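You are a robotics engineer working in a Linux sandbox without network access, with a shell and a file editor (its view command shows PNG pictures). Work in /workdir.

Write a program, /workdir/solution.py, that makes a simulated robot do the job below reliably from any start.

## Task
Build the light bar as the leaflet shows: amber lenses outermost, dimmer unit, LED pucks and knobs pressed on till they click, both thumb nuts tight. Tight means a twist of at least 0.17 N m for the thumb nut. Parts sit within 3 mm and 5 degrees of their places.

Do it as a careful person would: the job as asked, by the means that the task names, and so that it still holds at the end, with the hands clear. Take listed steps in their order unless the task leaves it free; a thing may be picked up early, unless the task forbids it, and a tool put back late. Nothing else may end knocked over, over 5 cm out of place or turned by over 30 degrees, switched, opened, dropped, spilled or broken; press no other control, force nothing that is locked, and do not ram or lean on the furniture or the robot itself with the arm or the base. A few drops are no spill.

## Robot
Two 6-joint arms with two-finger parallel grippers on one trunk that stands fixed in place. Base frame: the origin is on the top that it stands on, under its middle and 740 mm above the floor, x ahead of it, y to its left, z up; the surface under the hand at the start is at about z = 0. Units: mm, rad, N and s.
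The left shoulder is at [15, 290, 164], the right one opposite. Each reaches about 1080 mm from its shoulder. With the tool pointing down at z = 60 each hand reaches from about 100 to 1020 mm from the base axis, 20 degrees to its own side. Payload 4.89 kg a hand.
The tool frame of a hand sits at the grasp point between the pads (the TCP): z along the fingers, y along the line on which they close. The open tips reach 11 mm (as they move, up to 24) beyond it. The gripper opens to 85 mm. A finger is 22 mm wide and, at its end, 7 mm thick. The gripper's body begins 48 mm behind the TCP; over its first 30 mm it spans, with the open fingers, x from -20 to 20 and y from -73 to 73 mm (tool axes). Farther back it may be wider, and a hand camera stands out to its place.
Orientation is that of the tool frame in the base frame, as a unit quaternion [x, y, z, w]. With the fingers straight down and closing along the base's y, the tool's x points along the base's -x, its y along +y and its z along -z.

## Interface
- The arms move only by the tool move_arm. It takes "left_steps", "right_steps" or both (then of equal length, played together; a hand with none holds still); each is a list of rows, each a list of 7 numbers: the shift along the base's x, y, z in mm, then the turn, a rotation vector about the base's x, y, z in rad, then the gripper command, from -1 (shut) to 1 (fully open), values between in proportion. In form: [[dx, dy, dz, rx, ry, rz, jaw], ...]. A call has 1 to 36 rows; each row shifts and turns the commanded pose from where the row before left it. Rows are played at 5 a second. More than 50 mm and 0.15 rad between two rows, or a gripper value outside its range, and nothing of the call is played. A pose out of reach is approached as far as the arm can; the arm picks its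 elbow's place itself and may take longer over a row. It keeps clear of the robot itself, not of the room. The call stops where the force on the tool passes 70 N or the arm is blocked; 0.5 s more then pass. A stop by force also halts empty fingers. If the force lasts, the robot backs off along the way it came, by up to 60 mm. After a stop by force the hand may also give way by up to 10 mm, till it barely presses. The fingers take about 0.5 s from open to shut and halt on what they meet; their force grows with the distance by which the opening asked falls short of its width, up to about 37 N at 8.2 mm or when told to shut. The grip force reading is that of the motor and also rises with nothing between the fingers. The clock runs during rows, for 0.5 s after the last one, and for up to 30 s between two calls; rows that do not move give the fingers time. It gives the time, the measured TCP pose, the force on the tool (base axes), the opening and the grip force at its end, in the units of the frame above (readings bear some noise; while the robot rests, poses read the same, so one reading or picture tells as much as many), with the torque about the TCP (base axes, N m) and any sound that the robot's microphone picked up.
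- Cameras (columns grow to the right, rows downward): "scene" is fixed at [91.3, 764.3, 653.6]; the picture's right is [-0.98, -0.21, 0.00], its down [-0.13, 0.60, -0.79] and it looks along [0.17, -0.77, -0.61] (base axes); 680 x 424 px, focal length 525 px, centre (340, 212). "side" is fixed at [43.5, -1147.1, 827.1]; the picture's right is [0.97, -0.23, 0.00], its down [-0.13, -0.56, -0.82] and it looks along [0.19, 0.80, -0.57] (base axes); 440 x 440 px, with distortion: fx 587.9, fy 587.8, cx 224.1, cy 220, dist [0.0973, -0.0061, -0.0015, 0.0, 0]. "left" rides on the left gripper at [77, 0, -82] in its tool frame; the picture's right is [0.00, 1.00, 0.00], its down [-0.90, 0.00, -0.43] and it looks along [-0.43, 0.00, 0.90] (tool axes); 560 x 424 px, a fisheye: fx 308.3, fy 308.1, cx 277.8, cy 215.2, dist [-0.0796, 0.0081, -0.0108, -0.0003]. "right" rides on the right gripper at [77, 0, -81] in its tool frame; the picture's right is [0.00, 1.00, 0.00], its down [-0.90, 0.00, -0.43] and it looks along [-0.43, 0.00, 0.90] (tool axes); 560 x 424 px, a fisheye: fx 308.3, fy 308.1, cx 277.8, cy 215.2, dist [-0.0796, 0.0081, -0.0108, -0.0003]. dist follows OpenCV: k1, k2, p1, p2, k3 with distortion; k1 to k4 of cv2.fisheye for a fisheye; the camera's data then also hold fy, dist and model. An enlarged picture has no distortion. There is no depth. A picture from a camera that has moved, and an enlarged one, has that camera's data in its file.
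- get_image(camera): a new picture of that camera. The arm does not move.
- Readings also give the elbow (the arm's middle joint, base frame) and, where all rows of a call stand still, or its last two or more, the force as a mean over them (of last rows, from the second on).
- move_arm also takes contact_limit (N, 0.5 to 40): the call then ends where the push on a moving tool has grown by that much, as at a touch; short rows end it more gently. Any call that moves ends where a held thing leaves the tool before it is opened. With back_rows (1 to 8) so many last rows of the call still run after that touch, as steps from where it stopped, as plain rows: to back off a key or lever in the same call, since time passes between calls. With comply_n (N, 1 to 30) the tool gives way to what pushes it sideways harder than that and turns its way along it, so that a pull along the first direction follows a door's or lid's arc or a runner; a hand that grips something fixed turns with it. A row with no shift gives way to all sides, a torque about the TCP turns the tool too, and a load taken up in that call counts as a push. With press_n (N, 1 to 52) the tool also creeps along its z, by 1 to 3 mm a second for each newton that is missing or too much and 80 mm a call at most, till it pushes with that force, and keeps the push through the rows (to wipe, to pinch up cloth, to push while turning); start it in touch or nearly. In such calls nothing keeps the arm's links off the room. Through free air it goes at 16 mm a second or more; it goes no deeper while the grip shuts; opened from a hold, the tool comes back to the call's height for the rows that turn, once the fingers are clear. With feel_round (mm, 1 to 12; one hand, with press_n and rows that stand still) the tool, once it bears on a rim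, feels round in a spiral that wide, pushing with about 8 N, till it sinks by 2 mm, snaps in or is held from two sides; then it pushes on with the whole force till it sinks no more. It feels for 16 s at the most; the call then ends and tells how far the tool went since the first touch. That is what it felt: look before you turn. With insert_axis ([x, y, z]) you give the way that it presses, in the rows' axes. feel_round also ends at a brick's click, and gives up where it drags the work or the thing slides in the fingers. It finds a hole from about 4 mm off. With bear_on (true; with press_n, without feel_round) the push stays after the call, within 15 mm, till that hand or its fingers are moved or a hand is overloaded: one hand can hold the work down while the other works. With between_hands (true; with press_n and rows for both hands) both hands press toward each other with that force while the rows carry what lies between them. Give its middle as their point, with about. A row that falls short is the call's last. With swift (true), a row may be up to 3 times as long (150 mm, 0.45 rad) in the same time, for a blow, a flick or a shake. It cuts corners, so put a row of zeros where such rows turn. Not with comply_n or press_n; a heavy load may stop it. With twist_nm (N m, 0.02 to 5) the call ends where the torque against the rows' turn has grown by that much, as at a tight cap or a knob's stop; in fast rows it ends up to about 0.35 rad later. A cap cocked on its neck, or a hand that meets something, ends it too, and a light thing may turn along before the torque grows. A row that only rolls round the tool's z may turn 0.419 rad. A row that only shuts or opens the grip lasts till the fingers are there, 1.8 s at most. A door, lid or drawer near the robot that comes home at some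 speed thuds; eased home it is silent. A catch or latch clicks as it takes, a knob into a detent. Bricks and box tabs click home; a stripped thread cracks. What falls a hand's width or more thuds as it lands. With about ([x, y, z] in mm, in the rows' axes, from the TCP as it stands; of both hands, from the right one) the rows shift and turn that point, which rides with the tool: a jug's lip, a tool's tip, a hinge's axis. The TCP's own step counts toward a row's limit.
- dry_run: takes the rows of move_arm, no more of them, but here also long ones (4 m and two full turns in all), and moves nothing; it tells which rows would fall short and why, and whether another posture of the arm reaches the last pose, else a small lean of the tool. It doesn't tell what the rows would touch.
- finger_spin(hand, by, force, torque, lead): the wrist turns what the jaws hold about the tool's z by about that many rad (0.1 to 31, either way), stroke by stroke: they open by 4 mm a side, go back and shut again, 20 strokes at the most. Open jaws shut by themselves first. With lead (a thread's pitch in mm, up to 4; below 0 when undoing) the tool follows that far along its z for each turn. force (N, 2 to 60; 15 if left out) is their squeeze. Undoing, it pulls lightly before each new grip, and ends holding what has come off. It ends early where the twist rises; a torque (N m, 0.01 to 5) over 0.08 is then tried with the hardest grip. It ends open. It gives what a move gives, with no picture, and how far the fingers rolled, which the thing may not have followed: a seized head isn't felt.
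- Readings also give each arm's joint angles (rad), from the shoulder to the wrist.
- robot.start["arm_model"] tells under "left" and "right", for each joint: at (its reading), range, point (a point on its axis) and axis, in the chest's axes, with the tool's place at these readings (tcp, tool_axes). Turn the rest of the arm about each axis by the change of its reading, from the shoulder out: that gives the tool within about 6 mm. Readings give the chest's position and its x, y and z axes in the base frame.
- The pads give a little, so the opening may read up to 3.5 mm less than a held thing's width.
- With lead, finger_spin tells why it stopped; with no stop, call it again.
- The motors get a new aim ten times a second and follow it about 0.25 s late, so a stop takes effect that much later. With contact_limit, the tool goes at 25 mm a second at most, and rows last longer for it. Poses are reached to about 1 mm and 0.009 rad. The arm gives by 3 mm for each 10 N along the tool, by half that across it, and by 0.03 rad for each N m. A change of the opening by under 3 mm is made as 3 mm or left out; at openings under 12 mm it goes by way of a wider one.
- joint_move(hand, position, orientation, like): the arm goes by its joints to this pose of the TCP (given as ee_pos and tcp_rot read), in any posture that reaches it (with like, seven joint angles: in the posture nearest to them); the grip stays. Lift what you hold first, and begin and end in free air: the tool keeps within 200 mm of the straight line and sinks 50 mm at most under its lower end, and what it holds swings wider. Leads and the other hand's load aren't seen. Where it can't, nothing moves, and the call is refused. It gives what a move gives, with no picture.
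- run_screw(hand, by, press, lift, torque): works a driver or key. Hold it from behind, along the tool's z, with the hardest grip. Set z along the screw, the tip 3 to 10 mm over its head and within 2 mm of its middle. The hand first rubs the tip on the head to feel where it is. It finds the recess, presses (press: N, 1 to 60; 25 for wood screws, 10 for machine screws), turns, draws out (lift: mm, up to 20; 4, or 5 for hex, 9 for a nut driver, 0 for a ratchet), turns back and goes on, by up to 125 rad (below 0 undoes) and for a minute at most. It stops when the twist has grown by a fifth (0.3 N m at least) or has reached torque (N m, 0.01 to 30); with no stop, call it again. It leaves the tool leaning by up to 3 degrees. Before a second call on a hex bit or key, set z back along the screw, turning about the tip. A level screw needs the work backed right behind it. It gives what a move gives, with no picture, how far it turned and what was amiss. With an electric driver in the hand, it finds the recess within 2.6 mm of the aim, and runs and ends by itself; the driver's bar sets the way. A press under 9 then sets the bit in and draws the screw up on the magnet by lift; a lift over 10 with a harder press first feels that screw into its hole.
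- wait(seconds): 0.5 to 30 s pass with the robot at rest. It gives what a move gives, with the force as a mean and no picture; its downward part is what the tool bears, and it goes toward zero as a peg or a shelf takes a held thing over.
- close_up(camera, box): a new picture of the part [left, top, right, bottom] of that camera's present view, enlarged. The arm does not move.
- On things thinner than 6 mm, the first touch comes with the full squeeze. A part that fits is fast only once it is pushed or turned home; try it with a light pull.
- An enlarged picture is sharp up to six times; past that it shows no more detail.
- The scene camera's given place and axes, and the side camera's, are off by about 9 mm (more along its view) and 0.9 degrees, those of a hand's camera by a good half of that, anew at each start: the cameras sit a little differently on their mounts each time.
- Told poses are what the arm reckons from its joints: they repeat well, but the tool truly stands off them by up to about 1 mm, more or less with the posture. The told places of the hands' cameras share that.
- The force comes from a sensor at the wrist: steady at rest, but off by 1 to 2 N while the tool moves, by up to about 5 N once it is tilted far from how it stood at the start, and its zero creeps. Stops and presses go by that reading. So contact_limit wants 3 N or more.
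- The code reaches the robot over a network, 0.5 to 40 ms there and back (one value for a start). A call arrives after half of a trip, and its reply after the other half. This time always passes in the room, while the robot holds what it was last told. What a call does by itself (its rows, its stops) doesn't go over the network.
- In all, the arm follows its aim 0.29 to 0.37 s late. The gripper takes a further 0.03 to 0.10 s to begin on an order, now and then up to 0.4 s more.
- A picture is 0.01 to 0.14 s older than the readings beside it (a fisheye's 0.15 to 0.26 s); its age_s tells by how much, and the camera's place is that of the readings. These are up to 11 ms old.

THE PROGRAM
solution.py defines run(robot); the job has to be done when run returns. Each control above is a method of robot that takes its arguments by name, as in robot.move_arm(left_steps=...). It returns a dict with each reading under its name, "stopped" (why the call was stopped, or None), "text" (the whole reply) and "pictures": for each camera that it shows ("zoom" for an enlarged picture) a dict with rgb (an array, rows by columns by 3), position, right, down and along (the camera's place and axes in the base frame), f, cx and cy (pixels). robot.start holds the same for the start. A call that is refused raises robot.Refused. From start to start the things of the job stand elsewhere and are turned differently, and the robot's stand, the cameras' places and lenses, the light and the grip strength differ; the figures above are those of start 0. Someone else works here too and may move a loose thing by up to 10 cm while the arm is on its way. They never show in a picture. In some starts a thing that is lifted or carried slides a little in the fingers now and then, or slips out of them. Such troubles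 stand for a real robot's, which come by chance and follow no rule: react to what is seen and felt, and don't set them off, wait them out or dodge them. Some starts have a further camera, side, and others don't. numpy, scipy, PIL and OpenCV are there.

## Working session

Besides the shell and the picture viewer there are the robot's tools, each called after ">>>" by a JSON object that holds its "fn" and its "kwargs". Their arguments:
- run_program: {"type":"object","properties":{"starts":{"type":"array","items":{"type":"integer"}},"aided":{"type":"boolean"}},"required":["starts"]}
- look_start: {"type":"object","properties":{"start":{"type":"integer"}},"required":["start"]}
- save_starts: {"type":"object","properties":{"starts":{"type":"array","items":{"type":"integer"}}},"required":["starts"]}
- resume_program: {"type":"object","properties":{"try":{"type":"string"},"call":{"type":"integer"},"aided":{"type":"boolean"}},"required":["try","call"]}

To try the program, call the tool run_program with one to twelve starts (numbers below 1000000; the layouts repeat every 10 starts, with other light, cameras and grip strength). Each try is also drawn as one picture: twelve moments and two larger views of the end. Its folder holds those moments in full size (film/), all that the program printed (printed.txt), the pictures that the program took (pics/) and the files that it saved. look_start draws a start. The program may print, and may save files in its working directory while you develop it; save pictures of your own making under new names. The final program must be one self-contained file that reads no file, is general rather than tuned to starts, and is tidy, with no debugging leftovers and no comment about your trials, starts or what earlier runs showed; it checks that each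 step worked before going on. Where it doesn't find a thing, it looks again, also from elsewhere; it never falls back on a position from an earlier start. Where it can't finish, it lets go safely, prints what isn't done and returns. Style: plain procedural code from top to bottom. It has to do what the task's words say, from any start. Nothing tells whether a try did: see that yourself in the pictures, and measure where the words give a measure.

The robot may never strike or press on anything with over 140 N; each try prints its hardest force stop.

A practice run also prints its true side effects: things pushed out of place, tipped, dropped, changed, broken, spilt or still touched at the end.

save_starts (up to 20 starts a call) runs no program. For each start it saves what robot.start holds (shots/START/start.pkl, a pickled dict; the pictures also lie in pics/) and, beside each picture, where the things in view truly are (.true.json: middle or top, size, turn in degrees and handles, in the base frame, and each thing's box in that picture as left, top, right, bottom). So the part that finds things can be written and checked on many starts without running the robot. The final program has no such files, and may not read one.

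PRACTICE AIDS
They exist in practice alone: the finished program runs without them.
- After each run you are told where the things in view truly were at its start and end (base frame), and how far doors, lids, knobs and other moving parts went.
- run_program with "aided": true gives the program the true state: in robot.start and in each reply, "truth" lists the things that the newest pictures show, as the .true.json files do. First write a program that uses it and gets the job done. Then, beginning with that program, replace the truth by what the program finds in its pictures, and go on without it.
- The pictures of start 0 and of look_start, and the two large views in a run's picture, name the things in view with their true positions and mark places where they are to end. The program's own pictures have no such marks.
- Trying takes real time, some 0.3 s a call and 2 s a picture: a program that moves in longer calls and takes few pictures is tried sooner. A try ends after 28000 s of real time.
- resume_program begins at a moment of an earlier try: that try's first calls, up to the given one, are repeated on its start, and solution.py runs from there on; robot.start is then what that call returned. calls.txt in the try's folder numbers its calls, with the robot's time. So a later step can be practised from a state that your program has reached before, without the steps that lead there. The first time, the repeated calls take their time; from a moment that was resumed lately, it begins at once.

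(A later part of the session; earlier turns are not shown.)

View /workdir/v/a.png

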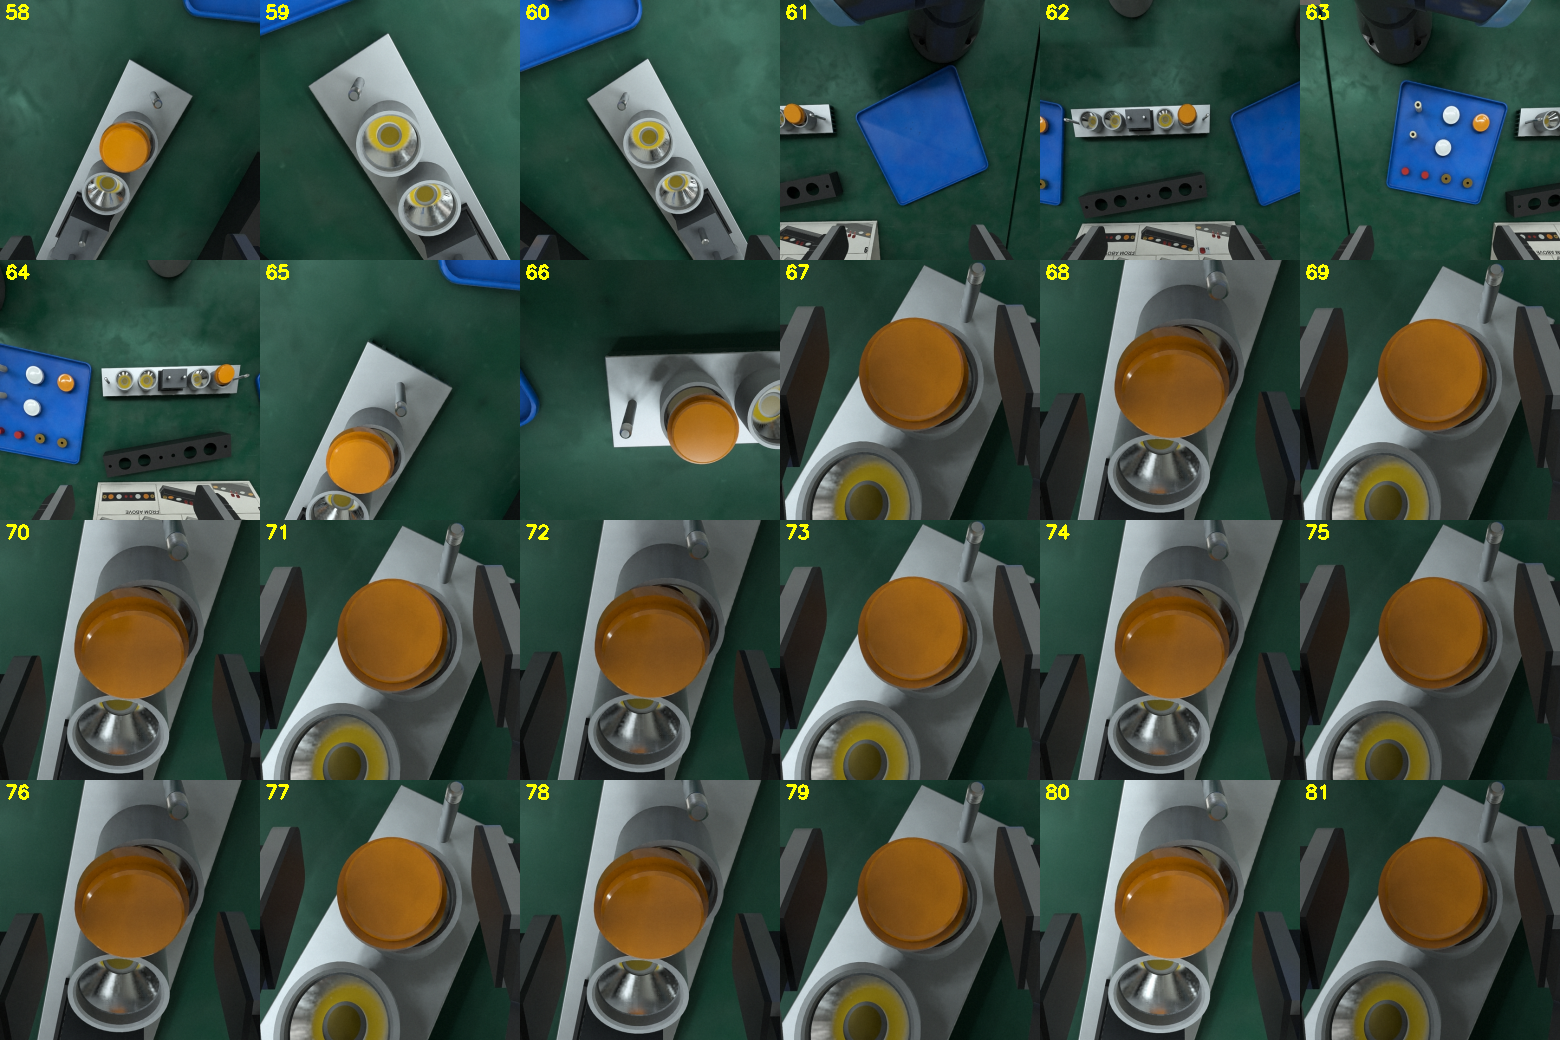

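```bash
cd /workdir && cat p2_vision.py
```

```text
# ---------------------------------------------------------------- measuring in a picture
# A spread tells how far a pose may be off: along, then about, three axes.

STANDING = np.array([10, 10, 0.7, 0.004, 0.004, 0.1])
UNSURE = np.array([10, 10, 10, 0.02, 0.02, 0.1])
ASKEW = np.array([3, 3, 3, 0.1, 0.1, 0.1])
ANYHOW = np.array([4, 4, 4, 0.2, 0.2, 0.2])
LOOSE_FIT = np.array([1, 1, 0.01, 0.001, 0.001, 0.001])
GRIPPED = np.array([3, 1, 3, 0.005, 0.1, 0.005])


def project(view, points):
    local = (points - view.camera[:3, 3]) @ view.camera[:3, :3]
    return local[:, :2] / np.maximum(local[:, 2:], 1) * view.f + view.centre


def in_picture(view, points):
    pixels = project(view, points)
    return ((pixels > 5) & (pixels < np.array(view.image.shape[1::-1]) - 6)).all(axis=1)


def pixels_per_mm(view, point):
    return view.f / norm(point - view.camera[:3, 3])


def sample(image, pixels):
    pixels = pixels.astype(np.float32)
    return cv2.remap(image, pixels[..., 0], pixels[..., 1], cv2.INTER_CUBIC,
                     borderMode=cv2.BORDER_REPLICATE)


def unhidden(camera, points, solids, margin=0.8):
    rays = camera[:3, 3] - points
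    lengths = norm(rays, axis=1, keepdims=True)
    steps = np.minimum(np.arange(2.5, lengths.max(initial=5), 3)[:, None, None], lengths - 30) / lengths
    gaps = gap((points + steps * rays).reshape(-1, 3), solids)
    return gaps.reshape(len(steps), len(points)).min(axis=0) > margin


def shown_edges(view, one):
    """The edges that a thing turns toward the camera: point, outward, tangent, shade."""
    model = SHAPES[one.kind]
    edges = model.edges
    eye = apply(inv(one.pose), view.camera[:3, 3])
    if abs(eye[2] - model.face / 2) < 0.25 * norm(eye):
        edges = edges[edges[:, 9] == 0]
    rays = eye[:2] - edges[:, :2]
    facing = (rays * edges[:, 3:5]).sum(axis=1) / (norm(rays, axis=1) + 1e-6)
    edges = edges[(facing >= edges[:, 10]) & (facing <= edges[:, 11])]
    turn = one.pose[:3, :3].T
    edges = np.c_[apply(one.pose, edges[:, :3]), edges[:, 3:6] @ turn, edges[:, 6:9] @ turn, edges[:, 9]]
    return edges[unhidden(view.camera, edges[:, :3], [(one.pose @ pose, size) for pose, size in model.body], -0.1)]


def visible_edges(view, group, others):
    """The edges of a group of things that nothing hides in the view."""
    rows = []
    for one in group:
        edges = shown_edges(view, one)
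        edges = edges[in_picture(view, edges[:, :3])]
        rows.append(edges[unhidden(view.camera, edges[:, :3], view.gripper + solids_of(without(group + others, one)))])
    return np.vstack(rows)


def match_edges(view, edges, shift, reach):
    """Looks across each edge, by up to reach pixels, for the step in colour that makes it."""
    pixels, outer, ahead = (project(view, apply(shift, edges[:, :3] + 0.01 * offset))
                            for offset in (0, edges[:, 3:6], edges[:, 6:9]))
    along = (ahead - pixels) / norm(ahead - pixels, axis=1, keepdims=True)
    across = along[:, ::-1] * (1, -1)
    across *= np.where((across * (outer - pixels)).sum(axis=1, keepdims=True) < 0, -1, 1)
    offsets = np.arange(-reach - 1, reach + 1.01, 0.5)
    scan = pixels[:, None] + across[:, None] * offsets[:, None]
    profile = np.mean([sample(view.image, scan + k * along[:, None]) for k in (-2, -1, 0, 1, 2)], axis=0)
    step = profile[:, 2:] - profile[:, :-2]
    strength = np.where(edges[:, 9:] * step.sum(axis=2) >= 0, norm(step, axis=2), 0)
    before, here, after = strength[:, :-2], strength[:, 1:-1], strength[:, 2:]
    offsets = offsets[2:-2]
    peaks = (here > before) & (here >= after) & (here > view.noise)
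    score = peaks * np.sqrt(here) * np.exp(-(offsets / reach) ** 2)
    rows = np.flatnonzero(peaks.any(axis=1))
    best = score[rows].argmax(axis=1)
    a, b, c = before[rows, best], here[rows, best], after[rows, best]
    offset = offsets[best] + 0.25 * (a - c) / (a - 2 * b + c)
    return Record(points=edges[rows, :3], across=across[rows],
                  pixels=pixels[rows] + across[rows] * offset[:, None])


def misfit(view, match, shift):
    pixels = project(view, apply(shift, match.points))
    return ((pixels - match.pixels) * match.across).sum(axis=1)


def nudge(axes, amounts):
    """The shift of the whole space that moves a frame by amounts along and about its own axes."""
    return axes @ frame(amounts[:3], amounts[3:]) @ inv(axes)


def robust_step(errors, slopes, amounts):
    """The change of amounts that best cancels the errors and keeps the amounts small; stray errors count for little."""
    step = np.zeros(6)
    for _ in range(15):
        weighted = slopes / (1 + (errors + step @ slopes) ** 2)
        step = -np.linalg.solve(weighted @ slopes.T + np.eye(6), weighted @ errors + amounts)
    return step


def fit(view, group, others, axes, spread, slack):
    """Shifts a group of things as one, from up to slack mm off, onto its edges in the view.

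    The support is the share of its edges that are found there, the score their
    number less the number of those that are not.
    """
    edges = visible_edges(view, group, others)
    if len(edges) < 16:
        return Record(shift=np.eye(4), pose=group[0].pose, support=0.0, score=0)
    if SHAPES[group[0].kind].is_round:
        spread = spread * (1, 1, 1, 1, 1, 0)
    scale = pixels_per_mm(view, edges[:, :3].mean(axis=0))
    finest = max(2.0, 0.4 * scale)
    amounts = np.zeros(6)
    for reach in np.geomspace(max(slack * scale, finest), finest, 5):
        match = match_edges(view, edges, nudge(axes, amounts * spread), reach)
        errors, *varied = (misfit(view, match, nudge(axes, (amounts + step) * spread)) * 5 / reach
                           for step in np.eye(7)[:, 1:] / 1000)
        amounts += robust_step(errors, 1000 * (varied - errors), amounts)
    shift = nudge(axes, amounts * spread)
    found = (np.abs(misfit(view, match, shift)) < 0.45 * finest).sum()
    return Record(shift=shift, pose=shift @ group[0].pose, support=found / len(edges), score=2 * found - len(edges))


def edge_field(view, plane, cell, span):
    """The view laid flat on a plane, as the doubled direction of its edges in each cell."""
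    ticks = np.arange(-span, span + 1) * cell
    points = apply(plane, np.stack(np.meshgrid(ticks, ticks, [0]), -1).reshape(-1, 3))
    smooth = cv2.GaussianBlur(view.image, (0, 0), 0.3 * cell * pixels_per_mm(view, plane[:3, 3]))
    flat = sample(smooth, project(view, points).reshape(len(ticks), len(ticks), 2))
    gx, gy = (cv2.Sobel(cv2.GaussianBlur(flat, (0, 0), 0.8), -1, 1 - k, k) / 8 for k in (0, 1))
    field = np.dstack([(gx * gx - gy * gy).sum(axis=2), (2 * gx * gy).sum(axis=2)])
    field /= (gx * gx + gy * gy).sum(axis=2, keepdims=True) + view.noise ** 2
    return field * in_picture(view, points).reshape(len(ticks), len(ticks), 1)


def candidates(view, one, reach, swing, count):
    """Likely level shifts of a thing, within reach and swing, by the run of its edges; and their grain."""
    model = SHAPES[one.kind]
    plane = frame((*middle_of(one)[:2], apply(one.pose, [(0, 0, 0), model.face * UP])[:, 2].max()))
    edges = shown_edges(view, one)
    edges = edges[np.abs(edges[:, 2] - plane[2, 3]) < max(4.5, 500 / reach)]
    eye = view.camera[:3, 3] - plane[:3, 3]
    rays = np.array([edges[:, :3], edges[:, :3] + 0.01 * edges[:, 6:9]]) - view.camera[:3, 3]
    points, ahead = eye - rays * eye[2] / rays[..., 2:]
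    directions = np.arctan2((ahead - points)[:, 1], (ahead - points)[:, 0]) + np.pi / 2
    radius = norm(points, axis=1).max(initial=1)
    cell = max(np.clip(reach / 60, 0.4, 1.1), radius / 80, 0.9 / pixels_per_mm(view, plane[:3, 3]))
    span, rim = int(reach / cell), int(radius / cell) + 2
    field = edge_field(view, plane, cell, span + rim)
    turns = int(0 if model.is_round and abs(one.pose[2, 2]) > 0.99 else swing * radius / (2.5 * cell))
    best = np.zeros((2 * span + 1, 2 * span + 1), np.float32)
    best_yaw = np.zeros_like(best)
    for yaw in np.arange(-turns, turns + 1) * swing / max(turns, 1):
        template = np.zeros((2 * rim + 1, 2 * rim + 1, 2), np.float32)
        columns, rows = np.rint(apply(upright((0, 0, 0), yaw), points)[:, :2] / cell + rim).astype(int).T
        doubled = 2 * (directions + yaw)
        np.add.at(template, (rows, columns), np.c_[np.cos(doubled), np.sin(doubled)] / max(len(edges), 1))
        score = cv2.matchTemplate(field, template, cv2.TM_CCORR)
        best_yaw[score > best] = yaw
        best = np.maximum(best, score)
    shifts = []
    while len(shifts) < count and best.max() > 0.15:
        row, column = np.unravel_index(best.argmax(), best.shape)
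        place = ((column - span) * cell, (row - span) * cell, 0)
        shifts.append(plane @ upright(place, best_yaw[row, column]) @ inv(plane))
        cv2.circle(best, (int(column), int(row)), int(6 / cell), 0, -1)
    return shifts, cell


def tinted(colours, tint):
    shares = (colours[..., ::2] + 1) / (colours[..., 1:2] + 1)
    return ((shares > tint[0]) & (shares < tint[1])).all(axis=-1)


def has_tint(view, one):
    points, middle = shown_edges(view, one)[:, :3], middle_of(one)
    points = np.vstack([middle + share * (points - middle) for share in (0.6, 0.85)])
    points = points[in_picture(view, points) & unhidden(view.camera, points, view.gripper)]
    if len(points) == 0:
        return False
    return tinted(sample(view.image, project(view, points)[None]), SHAPES[one.kind].tint).mean() > 0.3


def best_first(results):
    return sorted(results, key=lambda result: -result.score)


def locate(view, group, others, reach, swing, spread=STANDING, count=2, axes=None):
    """Where the view shows a group of things, sought by the first of them; the best fit first."""
    lead = group[0]
    axes = centre_of(lead) if axes is None else axes
    twins = [middle_of(one) for one in others if one.kind == lead.kind]
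    shifts, cell = candidates(view, lead, reach, swing, count + len(twins))
    shifts = [shift for shift in shifts if all(norm(apply(shift, middle_of(lead)) - twin) > 10 for twin in twins)]
    found = []
    for shift in shifts[:count]:
        moved = shifted(group, shift)
        if SHAPES[lead.kind].radius > 100 or has_tint(view, moved[0]):
            found.append(fit(view, moved, others, shift @ axes, spread, 3 * cell + 0.4 * spread[2]))
    return best_first([result for result in found if result.support > 0.6])


def attitudes(kind):
    """Ways in which a part may have come to rest."""
    tips = [(0, 0, 0), (0, 90, 0), (90, 0, 0), (0, 18, 0), (18, 0, 0)]
    if SHAPES[kind].is_round:
        tips = [(0, tilt, 0) for tilt in range(0, 181, 30)]
    return [upright((0, 0, 0), yaw * DEGREE) @ frame(turn=np.array(tip) * DEGREE) for tip in tips
            for yaw in range(0, 1 if tip[1] in (0, 180) and SHAPES[kind].is_round else 360, 30)]


def identify(view, kind, place, others, reach):
    """Fits a part that rests in any way within reach of a place; the best fit first."""
    found = []
    for attitude in attitudes(kind):
        guess = thing(kind, frame(place - base_of(thing(kind, attitude))) @ attitude)
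        level = np.r_[ANYHOW[:3], 0.01 + ANYHOW[3:] * np.abs(attitude[2, :3])]
        for spread in (level, ANYHOW):
            found += locate(view, [guess], others, reach, 0.27, spread, 2 if reach > 30 else 1)
    return best_first(found)


def would_hide(view, one, known):
    """Whether a thing would cover much of a known one that the view shows whole."""
    for other in known:
        rest = without(known, other)
        if norm(middle_of(other) - middle_of(one)) < 40:
            shown, left = (len(visible_edges(view, [other], rest + screen)) for screen in ([], [one]))
            if left < 0.6 * shown and fit(view, [other], rest, centre_of(other), ASKEW, 2.5).support > 0.8:
                return True
    return False


def patches(views, tint, known):
    """Flat solids round the areas of the table that have a tint and that no known solid explains."""
    cell = 2.0
    xs, ys = np.arange(-40, 640, cell), np.arange(-720, 720, cell)
    points = np.stack(np.meshgrid(xs, ys, [TRAY_RIM]), -1).reshape(-1, 3)
    marked = np.zeros((len(ys), len(xs)), np.uint8)
    for view in views:
        mask = tinted(view.image, tint).astype(np.uint8)
        for pose, (a, b, half_height) in known + view.gripper[-6:]:
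            corners = project(view, points_on([(pose, (a + 3, (b or a) + 3, half_height + 1))]))
            cv2.fillConvexPoly(mask, cv2.convexHull(corners.astype(np.int32)), 0)
        pixels = project(view, points).astype(np.float32).reshape(*marked.shape, 2)
        marked |= cv2.remap(mask, pixels, None, cv2.INTER_NEAREST)
    marked = cv2.morphologyEx(marked, cv2.MORPH_OPEN, np.ones((3, 3), np.uint8))
    found = []
    for outline in cv2.findContours(marked, cv2.RETR_EXTERNAL, cv2.CHAIN_APPROX_SIMPLE)[0]:
        middle, sides, angle = cv2.minAreaRect(outline)
        yaw = wrapped(angle * DEGREE, np.pi / 2)
        a, b = np.array(sides if abs(np.sin(angle * DEGREE - yaw)) < 0.5 else sides[::-1]) * cell / 2
        place = (*(np.array(middle) * cell + (xs[0], ys[0])), TRAY_RIM / 2)
        found.append((upright(place, yaw), (a, b, TRAY_RIM / 2)))
    return found


def walls_of(trays):
    walls = []
    for pose, (a, b, height) in trays:
        for sign in (1, -1):
            walls += [(pose @ frame((sign * (a - 4), 0, 0)), (4, b, height)),
                      (pose @ frame((0, sign * (b - 4), 0)), (a, 4, height))]
    return walls


def backdrop_of(grey_patches):
    """Solids for the leaflet, which leans back from the front of its patch, and for the wall behind it."""
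    for pose, (a, b, height) in grey_patches:
        if pose[0, 3] > 430 and b > 100:
            foot = pose @ frame((-a, 0, -height), (0, 35 * DEGREE, 0))
            return [(foot @ frame((100, 0, 160)), (100, min(b, 225), 160)), block(100, 900, 0, 330, foot[0, 3] + 290)]
    return []
```

```bash
cd /workdir && cat dev.py; cat tlib.py; cat t31.py; cat trace.txt
```

```text
# ======== development harness ========
import pickle as _pk, time as _t, traceback as _tb, re as _re
np.set_printoptions(precision=2, suppress=True, linewidth=220)
_D = Record(views=[], n=0, depth=0, job=None, fits=[], dry=0, quiet=False)
def _p6(T): return np.r_[T[:3, 3], yaw_of(T) / DEGREE, tilt_of(T) / DEGREE].round(2).tolist()
def _fmt(a):
    if isinstance(a, np.ndarray) and a.shape == (4, 4): return str(_p6(a))
    if isinstance(a, np.ndarray): return str(a.round(2).tolist()) if a.size < 8 else '..'
    if isinstance(a, Record):
        if hasattr(a, 'image'): return 'v%d' % a.id
        if hasattr(a, 'robot'): return ''
        if hasattr(a, 'entry'): return f'{a.kind}@{a.x}'
        if hasattr(a, 'style'): return f'({a.hand},{a.yaw:.2f},{a.style[0]:.2f},{a.style[1]},{a.style[2]},rank{a.rank:.1f})'
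        if hasattr(a, 'pose') and hasattr(a, 'kind'): return f'{a.kind}{_p6(a.pose)}'
        return 'R'
    if isinstance(a, (list, tuple)): return '(' + ','.join(_fmt(x) for x in a[:4]) + ')'
    if isinstance(a, (float, np.floating)): return '%.2f' % a
    return str(a)
_LOG = open('log.txt', 'w')
def _log(*a): print('  ' * _D.depth + ' '.join(str(x) for x in a), flush=True, file=_LOG)
class _Proxy:
    def __init__(s, r): s.r = r; s.start = r.start; s.Refused = r.Refused
    def __getattr__(s, name):
        f = getattr(s.r, name)
        def g(**kw):
            r = f(**kw); _D.n += 1
            if name == 'close_up': _D.pic = r['pictures']['zoom']; return r
            if name == 'dry_run': _D.dry += 1; _D.lastdry = r['text']; return r
            if name == 'finger_spin' and not hasattr(_D, 'keys'): _D.keys = 1; _log([k for k in r if not _re.match('left|right', k)])
            extra = [l.replace('the force on the tool changed by as much as was asked', 'contact').split('; the commanded pose now')[0] for l in r['text'].split('\n') if not _re.match(r'(time|left_|right_|chest|head pan|left joints|right joints|head)', l)]
            h = kw.get('hand') or ('left' if 'left_steps' in kw else 'right' if 'right_steps' in kw else None)
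            if h and (_VERBOSE or extra or name != 'move_arm'):
                o = {k: v for k, v in kw.items() if not k.endswith('_steps') and k != 'hand'}
                _log(f'#{_D.n} t{r["time"]}', name[:4], h[0], len(kw.get(h + '_steps', [])), o or '', r[h + '_ee_pos'], 'F', r[h + '_contact_force'], 'T', r[h + '_ft_torque'], 'w', r[h + '_gripper_width'], '|'.join(extra)[:330])
            elif extra: _log(f'#{_D.n}', name, '|'.join(extra))
            return r
        return g
def _wrap(name):
    f = globals().get(name)
    if f is None: return
    def g(*a, **k):
        _log('>', name, *[_fmt(x) for x in a], f'#{_D.n}', 'real%d' % (_t.time() - _D.t0)); _D.depth += 1
        try: r = f(*a, **k)
        finally: _D.depth -= 1
        j = _D.job
        more = ''
        if name == 'calibrate': more = (j.mount[a[1]][:3, 3], turn_of(j.mount[a[1]]) * 1000, _p6(j.bar[0].pose))
        if name == 'survey': more = [(t.kind[:5], t.pose[:3, 3].round(1).tolist()) for t in j.loose]
        if name == 'look_at_held' and j.held: more = (j.held.grip[:3, 3], np.degrees(np.arcsin(j.held.grip[:2, 2])))
        if name == 'seek' and r: more = _fmt(j.loose[0])
        if name == 'set_down' and j.loose: more = _fmt(j.loose[0])
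        if name == 'sightings': r_ = r; more = ' '.join(f'[{x.score:.0f} {x.support:.2f} {_p6(x.pose)}]' for x in r[:1] + [y for y in r if norm(y.pose[:3, 2:] - r[0].pose[:3, 2:]) > 4 or y.pose[:3, 2] @ r[0].pose[:3, 2] < .9][:1])
        if name == 'is_fast': more = 'pull %.1f' % (j.tare - _D.force)
        if name == 'pick': more = 'HELD' if j.held else 'NOTHELD'
        if name == 'look_at_bar': more = _p6(j.bar[0].pose)
        if name == 'survey': more = (more, [(_p6(p), np.round(s_).tolist()) for p, s_ in j.trays + j.backdrop])
        _log('<', name, _fmt(r), more)
        return r
    globals()[name] = g
_take_view, _fit, _new_job, _run = take_view, fit, new_job, run
def take_view(job, hand, *a):
    v = _take_view(job, hand, *a); v.id = len(_D.views)
    d = dict(vars(v)); del d['image']; d['png'] = cv2.imencode('.jpg', _D.pic['rgb'][..., ::-1], [cv2.IMWRITE_JPEG_QUALITY, 97])[1]; d['hand'] = hand; d['call'] = _D.n; d['tool'] = tool_pose(job, hand)
    d['bar'] = [(t.kind, t.pose.copy()) for t in job.bar]; d['loose'] = [(t.kind, t.pose.copy()) for t in job.loose]; d['held'] = job.held and (job.held.kind, job.held.grip.copy())
    import sys; d['by'] = sys._getframe(1).f_code.co_name
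    _D.views.append(d); return v
_match_edges = match_edges
def match_edges(*a):
    _D.match = _match_edges(*a); return _D.match
def fit(view, group, others, axes, spread, slack):
    r = _fit(view, group, others, axes, spread, slack); m = getattr(_D, 'match', None)
    r.n = round(r.score / (2 * r.support - 1)) if abs(r.support - .5) > 1e-6 else 1
    if r.n and m is not None: r.marks = (view.id, [(t.kind, r.shift @ t.pose) for t in group], r.support, r.n, project(view, apply(r.shift, m.points)), m.pixels)
    if _D.quiet: return r
    if r.n:
        d = inv(axes) @ r.shift @ axes
        _D.fits.append(r.marks)
        if _D.views[view.id]['by'] != 'overview': _log('fit v%d' % view.id, group[0].kind, len(group), 'sup %.2f/%d' % (r.support, r.n), d[:3, 3], turn_of(d) / DEGREE, 'res %.2f' % np.median(abs(misfit(view, m, r.shift))) if len(m.points) else '')
    elif _D.views[view.id]['by'] != 'overview': _log('fit v%d' % view.id, group[0].kind, 'None')
    return r
_identify = identify
def identify(view, kind, *a):
    q = _D.quiet; _D.quiet = True; r = _identify(view, kind, *a); _D.quiet = q
    top = r[:1] + [y for y in r if y.pose[:3, 2] @ r[0].pose[:3, 2] < 0.95][:1]
    _log('ident v%d' % view.id, kind, ' '.join(f'[{x.support:.2f}/{x.score} t{tilt_of(x.pose) / DEGREE:.0f} {base_of(thing(kind, x.pose)).round(1)}]' for x in top))
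    if r and _D.views[view.id]['by'] != 'look_at_part' or r and tilt_of(r[0].pose) > 0.2: _D.fits.append(r[0].marks)
    return r
_sightings = sightings
def sightings(*a):
    _D.quiet = True; r = _sightings(*a); _D.quiet = False; return r
_force_at_rest = force_at_rest
def force_at_rest(*a):
    _D.force = _force_at_rest(*a); return _D.force
_move = move
def move(job, hand, poses, step=30.0, **o):
    r = _move(job, hand, poses, step, **o)
    if step <= 3 and o:
        c = change_between(poses[-1], tool_pose(job, hand))
        _log('err', 'done' if r else 'STOP', c[:3], c[3:] * 1000, 'F', job.reply[hand + '_contact_force'])
    return r
def new_job(robot):
    _D.job = _new_job(robot); return _D.job
for _n in _TRACE.split(): _wrap(_n)
def run(robot):
    t = _D.t0 = _t.time()
    try: _run(_Proxy(robot))
    except Exception: _tb.print_exc(file=__import__('sys').stdout)
    _pk.dump((_D.views, _D.fits), open('views.pkl', 'wb'))
    print('END calls', _D.n, 'dry', _D.dry, 'views', len(_D.views), 'real', round(_t.time() - t), 'bar', len(_D.job.bar))
import pickle,time,glob
exec(open('/workdir/p1_shapes.py').read()+open('/workdir/p2_vision.py').read())
from mont import mont
np.set_printoptions(precision=2,suppress=True,linewidth=200)
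def load(n):
    V,F=pickle.load(open(glob.glob(f'/workdir/runs/{n:03d}_*')[0]+'/views.pkl','rb'))
    return V,F
def mk(d):
    v=Record(**d); v.image=cv2.GaussianBlur(cv2.imdecode(d['png'],1)[...,::-1].astype(np.float32),(0,0),0.8)
    v.bar=[Record(kind=k,pose=p) for k,p in d['bar']]; v.loose=[Record(kind=k,pose=p) for k,p in d['loose']]
    return v

def load(n,s='*'):
    return pickle.load(open(glob.glob(f'/workdir/runs/{n:03d}_start{s}')[0]+'/views.pkl','rb'))

def overlay(v,part,others=[],scale=1):
    im=cv2.imdecode(v.png,1).copy()
    e=visible_edges(v,[part],list(others))
    if len(e):
        fin=max(2.0,0.4*pixels_per_mm(v,e[:,:3].mean(0))); m=match_edges(v,e,np.eye(4),fin)
        good={tuple(p) for p,r in zip(m.points,misfit(v,m,np.eye(4))) if abs(r)<.45*fin}
        for p,q in zip(e[:,:3],project(v,e[:,:3])):
            cv2.circle(im,tuple(int(round(x*16)) for x in q),26,(0,255,0) if tuple(p) in good else (0,0,255),-1,cv2.LINE_AA,4)
    return im
exec(open('t30.py').read().split("if __name__")[0])
job=mock(23,74,129)
part=thing('spacer sleeve',upright((274.73,180,7),-172.04*DEGREE)@frame(turn=(0,89.77*DEGREE,0)))
explain(job,part,['left'])
job=mock(23,75,71)
V,F=pickle.load(open('runs/023_start75/views.pkl','rb'))
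p=[m for m in F if m[0]==72]; part=thing(*max(p,key=lambda m:m[2])[1][0]); part=loose_part(job,part.kind,part.pose,1); print(part.pose[:3,3],tilt_of(part.pose)/DEGREE, [(t[0][:3,3],t[1]) for t in job.trays])
explain(job,part,['right'])
step=[s for s in job.steps if s.kind=='amber lens'][1]
make_room=lambda *a:None
t=time.time(); g=plan_grasp(job,part,step); print(g.hand,g.yaw/DEGREE,g.style,g.rank,time.time()-t)
install pick plan_grasp hover_by_seat lower_onto_seat look_at_held look_at_bar look_at_part press_home tighten inspect calibrate survey seek find_bar set_down
 sightings fell_into_seat
 is_fast
 slide_sink
```

```bash
cd /workdir && cat p1_shapes.py
```

```text
"""Builds the light bar.

Things are found and measured by fitting their edges in the hand cameras'
pictures. Each step is checked by touch, sound and sight before the next one.
Lengths are in mm, angles in rad, poses are 4 x 4 matrices.
"""
from itertools import product
from types import SimpleNamespace as Record

import cv2
import numpy as np
from numpy.linalg import inv, norm
from scipy.optimize import least_squares
from scipy.spatial.transform import Rotation

HANDS = ("left", "right")
DEGREE = np.pi / 180
CARRY_HEIGHT = 95.0
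OPEN = 85.0
TRAY_FLOOR = 4.4
TRAY_RIM = 13.0
NUT_TORQUE = 0.25
UP = np.array([0.0, 0.0, 1.0])
YAWS = np.arange(0, 360, 15) * DEGREE


# ---------------------------------------------------------------- frames

def frame(place=(0, 0, 0), turn=(0, 0, 0)):
    pose = np.eye(4)
    pose[:3, :3] = cv2.Rodrigues(np.array(turn, float))[0]
    pose[:3, 3] = place
    return pose


def apply(pose, points):
    return np.asarray(points) @ pose[:3, :3].T + pose[:3, 3]


def raised(pose, by):
    return frame((0, 0, by)) @ pose


def turn_of(pose):
    return Rotation.from_matrix(pose[:3, :3]).as_rotvec()


def yaw_of(pose):
    return np.arctan2(-pose[0, 1], pose[1, 1])


def tilt_of(pose):
    return np.arccos(np.clip(pose[2, 2], -1, 1))


def wrapped(angle, period=2 * np.pi):
    return (angle + period / 2) % period - period / 2


def change_between(start, end):
    """The shift and the turn, in base axes, that lead from one pose to another."""
    return np.r_[end[:3, 3] - start[:3, 3], turn_of(end @ inv(start))]


def upright(place, yaw=0.0):
    return frame(place, (0, 0, yaw))


def heading(yaw):
    return np.array([np.cos(yaw), np.sin(yaw), 0.0])


def pointing_down(place, yaw, lean=0.0):
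    """A tool pose that leans about the line on which the fingers close."""
    return upright(place, yaw) @ frame(turn=(0, np.pi + lean, 0))


# ---------------------------------------------------------------- shapes
# An edge row holds a point, the outward direction, the direction in which the edge runs,
# whether it gets lighter or darker outward (0 for either), and the side from which it
# shows: the least and the most cosine between outward and the way to the camera.

ANY, NEAR, FAR, GRAZING = (-1, 1), (0, 1), (-1, 0), (-0.065, 0.065)
LIGHTER, DARKER = 1, -1
# A tint is the least and the most red and blue, as shares of green.
RED = ((1.8, 0.0), (99.0, 2.5))
AMBER = ((1.12, 0.0), (2.5, 0.8))
BRASS = ((0.9, 0.0), (1.7, 0.72))
GREY = ((0.72, 0.66), (1.25, 1.45))
BLUE = ((0.0, 1.4), (0.7, 99.0))


def circle(radius, z, x=0.0, side=ANY, shade=0):
    count = int(16 + 2 * radius)
    angles = (np.arange(count) + 0.5) * 2 * np.pi / count
    return [(x + radius * c, radius * s, z, c, s, 0, -s, c, 0, shade, *side)
            for c, s in zip(np.cos(angles), np.sin(angles))]


def rectangle(a, b, z, side=ANY, shade=0):
    rows = []
    for sign in (1, -1):
        rows += [(x, sign * b, z, 0, sign, 0, 1, 0, 0, shade, *side)
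                 for x in np.linspace(2 - a, a - 2, int(12 + a / 3))]
        rows += [(sign * a, y, z, sign, 0, 0, 0, 1, 0, shade, *side)
                 for y in np.linspace(2 - b, b - 2, int(12 + b / 3))]
    return rows


def line(x, y, bottom, top, angle, side=ANY):
    return [(x, y, z, *heading(angle), 0, 0, 1, 0, *side) for z in np.arange(bottom + 2, top - 1, 3)]


def wall(radius, bottom, top, x=0.0):
    """Lines all round a cylinder, of which a view shows the two that form its outline."""
    return [row for angle in np.arange(0, 360, 7.5) * DEGREE
            for row in line(x + radius * np.cos(angle), radius * np.sin(angle), bottom, top, angle, GRAZING)]


def block(a, b, bottom, top, x=0.0, y=0.0):
    """A solid box of half sizes a and b; with b <= 0, a cylinder of radius a and bore -b."""
    return frame((x, y, (bottom + top) / 2)), (a, b, (top - bottom) / 2)


def shape(edges, solids, face, tips=0.0, tint=GREY, is_round=True, hollow=None):
    """face: height of the top face; tips: how far down the fingertips go to take it."""
    edges = np.array(edges, float)
    return Record(edges=edges, solids=solids, face=face, tips=tips, tint=tint, is_round=is_round,
                  body=hollow or solids, radius=norm(edges[:, :2], axis=1).max())


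PLATE = 24.0
STUD_TOP = 79.0
SHAFT_TOP = 80.0
RINGS = (104.0, 56.0, -56.0, -104.0)
STUDS = (141.0, -141.0)
SHAFTS = (15.0, -15.0)


def heat_sink():
    rows = rectangle(155.6, 29.75, PLATE, ANY, DARKER)
    rows += rectangle(28.5, 21.5, PLATE, NEAR, LIGHTER) + rectangle(28.5, 21.5, PLATE + 5, FAR, LIGHTER)
    rows += rectangle(25.5, 18.5, PLATE, FAR, DARKER) + rectangle(25.5, 18.5, PLATE + 4, NEAR, DARKER)
    for x in RINGS:
        rows += circle(15.9, PLATE, x, NEAR, LIGHTER) + circle(15.9, PLATE + 3, x, FAR, LIGHTER)
    studs = [block(3, 0, PLATE, STUD_TOP, x) for x in STUDS]
    return shape(rows, [block(156, 30, 0, PLATE)] + studs, PLATE, 8, is_round=False)


def dimmer_unit():
    rows = rectangle(25, 18, 38) + rectangle(25, 18, 0.4)
    for x, y in ((25, 18), (25, -18), (-25, 18), (-25, -18)):
        rows += line(x, y, 0, 38, np.arctan2(y, x))
    for x in SHAFTS:
        rows += circle(2.1, 56, x) + wall(3, 38, 55, x)
    shafts = [block(3, 0, 38, 56, x) for x in SHAFTS]
    return shape(rows, [block(25, 18, 0, 38)] + shafts, 38, 14, is_round=False)


def reflector_cup():
    rows = circle(20, 34.5) + circle(17, 33.5, side=NEAR) + circle(20, 0) + circle(17, 1, side=NEAR)
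    rows += wall(20, 0, 34.5) + circle(8, 13.4) + circle(16.2, 28, side=FAR)
    return shape(rows, [block(20, 0, 0, 34.5)], 34.5, 10,
                 hollow=[block(20, -17, 0, 34.5), block(20, -8, 12, 13.4)])


def lens(tint):
    rows = circle(19, 13.4) + circle(19, 6) + wall(19, 6, 13.4) + circle(16.5, 1) + circle(15.5, 0)
    return shape(rows, [block(19, 0, 6, 13.4), block(16.5, 0, 0, 6), block(11, 0, 13.4, 17.5)], 13.4, 7, tint)


def spacer_sleeve():
    rows = wall(7, 0, 43)
    for z in (0, 43):
        rows += circle(7, z) + circle(3.53, z, shade=LIGHTER)
    return shape(rows, [block(7, 0, 0, 43)], 43, 24)


def cover():
    rows = rectangle(154, 28, 46)
    for places, radius in ((RINGS, 15.6), (SHAFTS, 4.6), (STUDS, 3.6)):
        for x in places:
            rows += circle(radius, 46, x)
    return shape(rows, [block(154, 28, 0, 46)], 46, 18, is_round=False)


def thumb_nut():
    rows = circle(12, 13) + circle(12.1, 4.3) + wall(12, 4.3, 13) + circle(7, 0)
    rows += circle(3.35, 13, shade=LIGHTER) + circle(4.1, 0) + circle(3.2, 0.9, shade=LIGHTER)
    return shape(rows, [block(12, 0, 4.3, 13), block(7, 0, 0, 4.3)], 13, 3, BRASS)


def knob():
    rows = circle(9, 14.1) + circle(8, 15.2) + circle(9, 0.15) + wall(9.25, 0, 14)
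    rows += circle(4.2, 0) + circle(3.15, 0.8, shade=LIGHTER)
    return shape(rows, [block(9, 0, 0, 15)], 14.5, 3, RED)


SHAPES = {
    "heat sink": heat_sink(),
    "peg": shape(circle(2.1, 0) + circle(3.05, -1), [block(3, 0, -9, 0)], 0),
    "dimmer unit": dimmer_unit(),
    "LED puck": shape(circle(13, 10.5) + circle(13, 0.8) + wall(13, 0, 10.5) + circle(6, 12.6),
                      [block(13, 0, 0, 10.5), block(7, 0, 10.5, 12.6)], 10.5, 3),
    "reflector cup": reflector_cup(),
    "amber lens": lens(AMBER),
    "opal lens": lens(GREY),
    "spacer sleeve": spacer_sleeve(),
    "cover": cover(),
    "thumb nut": thumb_nut(),
    "knob": knob(),
}
POST = [block(55, 0, 0, 100), block(95, 36, 0, 135)]


def thing(kind, pose, is_sure=False):
    """is_sure: its pose has been measured so well that it may be taken unseen."""
    return Record(kind=kind, pose=pose, is_sure=is_sure)


def shifted(things, shift):
    return [thing(one.kind, shift @ one.pose) for one in things]


def without(things, one):
    return [other for other in things if other is not one]


def solids_of(things):
    return [(one.pose @ pose, size) for one in things for pose, size in SHAPES[one.kind].solids]


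def centre_of(one):
    """The frame in the middle of a thing's main solid."""
    return solids_of([one])[0][0]


def middle_of(one):
    return centre_of(one)[:3, 3]


def extent(one, direction):
    """How far a thing reaches in a direction, from the origin."""
    reaches = []
    for pose, (a, b, half_height) in solids_of([one]):
        x, y, z = np.abs(direction @ pose[:3, :3])
        sideways = a * x + b * y if b else a * np.hypot(x, y)
        reaches.append(direction @ pose[:3, 3] + sideways + half_height * z)
    return max(reaches)


def width_of(one, direction):
    return extent(one, direction) + extent(one, -direction)


def base_of(one):
    """The point under a thing's middle, level with its lowest point."""
    return np.array([*middle_of(one)[:2], -extent(one, -UP)])


def footprint(one):
    """Points along a thing's edges, brought down to the height of a tray's rim."""
    return apply(one.pose, SHAPES[one.kind].edges[:, :3]) * (1, 1, 0) + 8 * UP


def stands(one):
    return tilt_of(one.pose) < 8 * DEGREE


def tip_reach(width):
    """How far the fingertips reach beyond the TCP at an opening."""
    return 24 - 13 * ((width - 14) / 71) ** 2


def gripper_solids(tool, width):
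    """The wrist, the gripper's body, the camera and, as the last six, the fingers."""
    tip = tip_reach(width)
    parts = [block(45, 45, -290, -160), block(38, 38, -160, -78), block(20, 73, -80, -48),
             block(17, 22, -120, -84, x=81), block(14, 30, -122, -82, x=-42)]
    for sign in (1, -1):
        parts += [block(11, 3.5, tip - 38, tip, y=sign * (width / 2 + 3.5)),
                  block(11, 6.5, tip - 38, tip - 7, y=sign * (width / 2 + 6.5)),
                  block(18, 15, -50, tip - 38, y=sign * (width / 2 + 15))]
    return [(tool @ pose, size) for pose, size in parts]


def fingertip_height(tool, width):
    return apply(tool, [(x, 0, tip_reach(width)) for x in (-11, 11)])[:, 2].min()


def points_on(solids):
    """Points spread through box solids, their corners among them."""
    points = []
    for pose, size in solids:
        axes = [np.linspace(-half, half, min(2 + int(half / 3.5), 10)) for half in size]
        points.append(apply(pose, np.stack(np.meshgrid(*axes), -1).reshape(-1, 3)))
    return np.vstack(points)


def gap(points, solids):
    """The distance from each point to the nearest solid, below zero inside one."""
    nearest = np.full(len(points), 1000.0)
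    for pose, (a, b, half_height) in solids:
        x, y, z = np.abs(pose[:3, :3].T @ (points - pose[:3, 3]).T)
        if b > 0:
            sideways = np.maximum(x - a, y - b)
        else:
            radius = np.sqrt(x * x + y * y)
            sideways = np.maximum(radius - a, -b - radius) if b else radius - a
        nearest = np.minimum(nearest, np.maximum(sideways, z - half_height))
    return nearest
```

```bash
cd /workdir && cat runs/031_start137/pics/557_zoom.json; echo; cat runs/031_start137/pics/000_right.json | cut -c1-600; echo; cat t30.py | head -60; cat x5.py | head -40
```

```text
{"position": [263.0, 88.3, 217.3], "right": [0.8644, 0.5028, -0.0023], "down": [0.4468, -0.7701, -0.4553], "along": [-0.2307, 0.3925, -0.8903], "f": 930.8, "cx": 307.5, "cy": -26.6, "age_s": 0.189}
{"position": [514.4, -335.5, 358.6], "right": [0.0002, 1.0, -0.0006], "down": [0.9027, 0.0001, 0.4302], "along": [0.4302, -0.0007, -0.9027], "f": 308.3, "cx": 277.8, "cy": 215.2, "fy": 308.1, "dist": [-0.0796, 0.0081, -0.0108, -0.0003], "model": "fisheye", "age_s": 0.17}

import time,sys
exec(open('main.py').read())
import pickle,glob
np.set_printoptions(precision=1,suppress=True,linewidth=200)
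start=pickle.load(open('shots/3/start.pkl','rb'))
class R:
    def __init__(s): s.start=start
    def dry_run(s,**k): return {'text':''}
def mock(run,st,vid):
    job=new_job(R())
    V,F=pickle.load(open(f'runs/{run:03d}_start{st}/views.pkl','rb'))
    job.bar=[thing(*t) for t in V[vid]['bar']]; job.loose=[thing(*t) for t in V[vid]['loose']]
    l=[l for l in open(f'runs/{run:03d}_start{st}/log.txt') if l.startswith('< survey')][0]
    tr=eval(l[l.index('(['):])[1]
    job.trays=[(upright(p[:3],p[3]*DEGREE),s) for p,s in tr[:2]]
    return job
def explain(job,part,hands=HANDS):
  for hand in hands:
    for lean in (0,15,30,45,60,-30):
        os=grasp_options(job,hand,part,lean*DEGREE); point=base_of(part)
        solids=[s for s in obstacles(job) if 1.5<gap(point[None],[s])[0]<300]
        out=[]
        for o in os:
            twist=abs(wrapped(yaw_of(o.tool)-bearing(job,hand,o.tool)+0.25*side_of(hand)))
            room=gap(points_on(gripper_solids(o.tool,o.width)),solids).min()
            out.append((room,o.yaw,o.style[1:],twist,forearm_height(job,hand,o.tool),o.cost))
        ok=sorted([x for x in out if x[0]>1.5 and x[3]<2.6 and x[4]>128],key=lambda x:x[5]+x[3])
        out.sort(key=lambda x:-x[0])
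        f=lambda x:'room%.1f yaw%.0f %s tw%.1f fa%.0f c%.1f'%(x[0],x[1]/DEGREE,x[2],x[3],x[4],x[5])
        print(hand,lean,len(os),len(ok),' | '.join(f(x) for x in (ok or out)[:2]))
if __name__=='__main__':
    job=mock(23,74,129)
    part=thing('spacer sleeve',upright((274.73,180,7),-172.04*DEGREE)@frame(turn=(0,89.77*DEGREE,0)))
    print(middle_of(part)); explain(job,part)


def run(robot):
    job = Record(robot=robot, reply=robot.start, jaw={'right': -1.0}, held=Record(hand='right'), is_home=False)
    for k in range(2):
        p = robot.get_image(camera='right')
        print(job.reply['right_ee_pos'], [(x['name'][:2], x['centre'][:2], x['foot_top_z']) for x in p['truth'] if x['name'][:5] in ('light', 'heat ')])
        if not k: work_in(job, Record(on='heat sink', kind='cover'))
```

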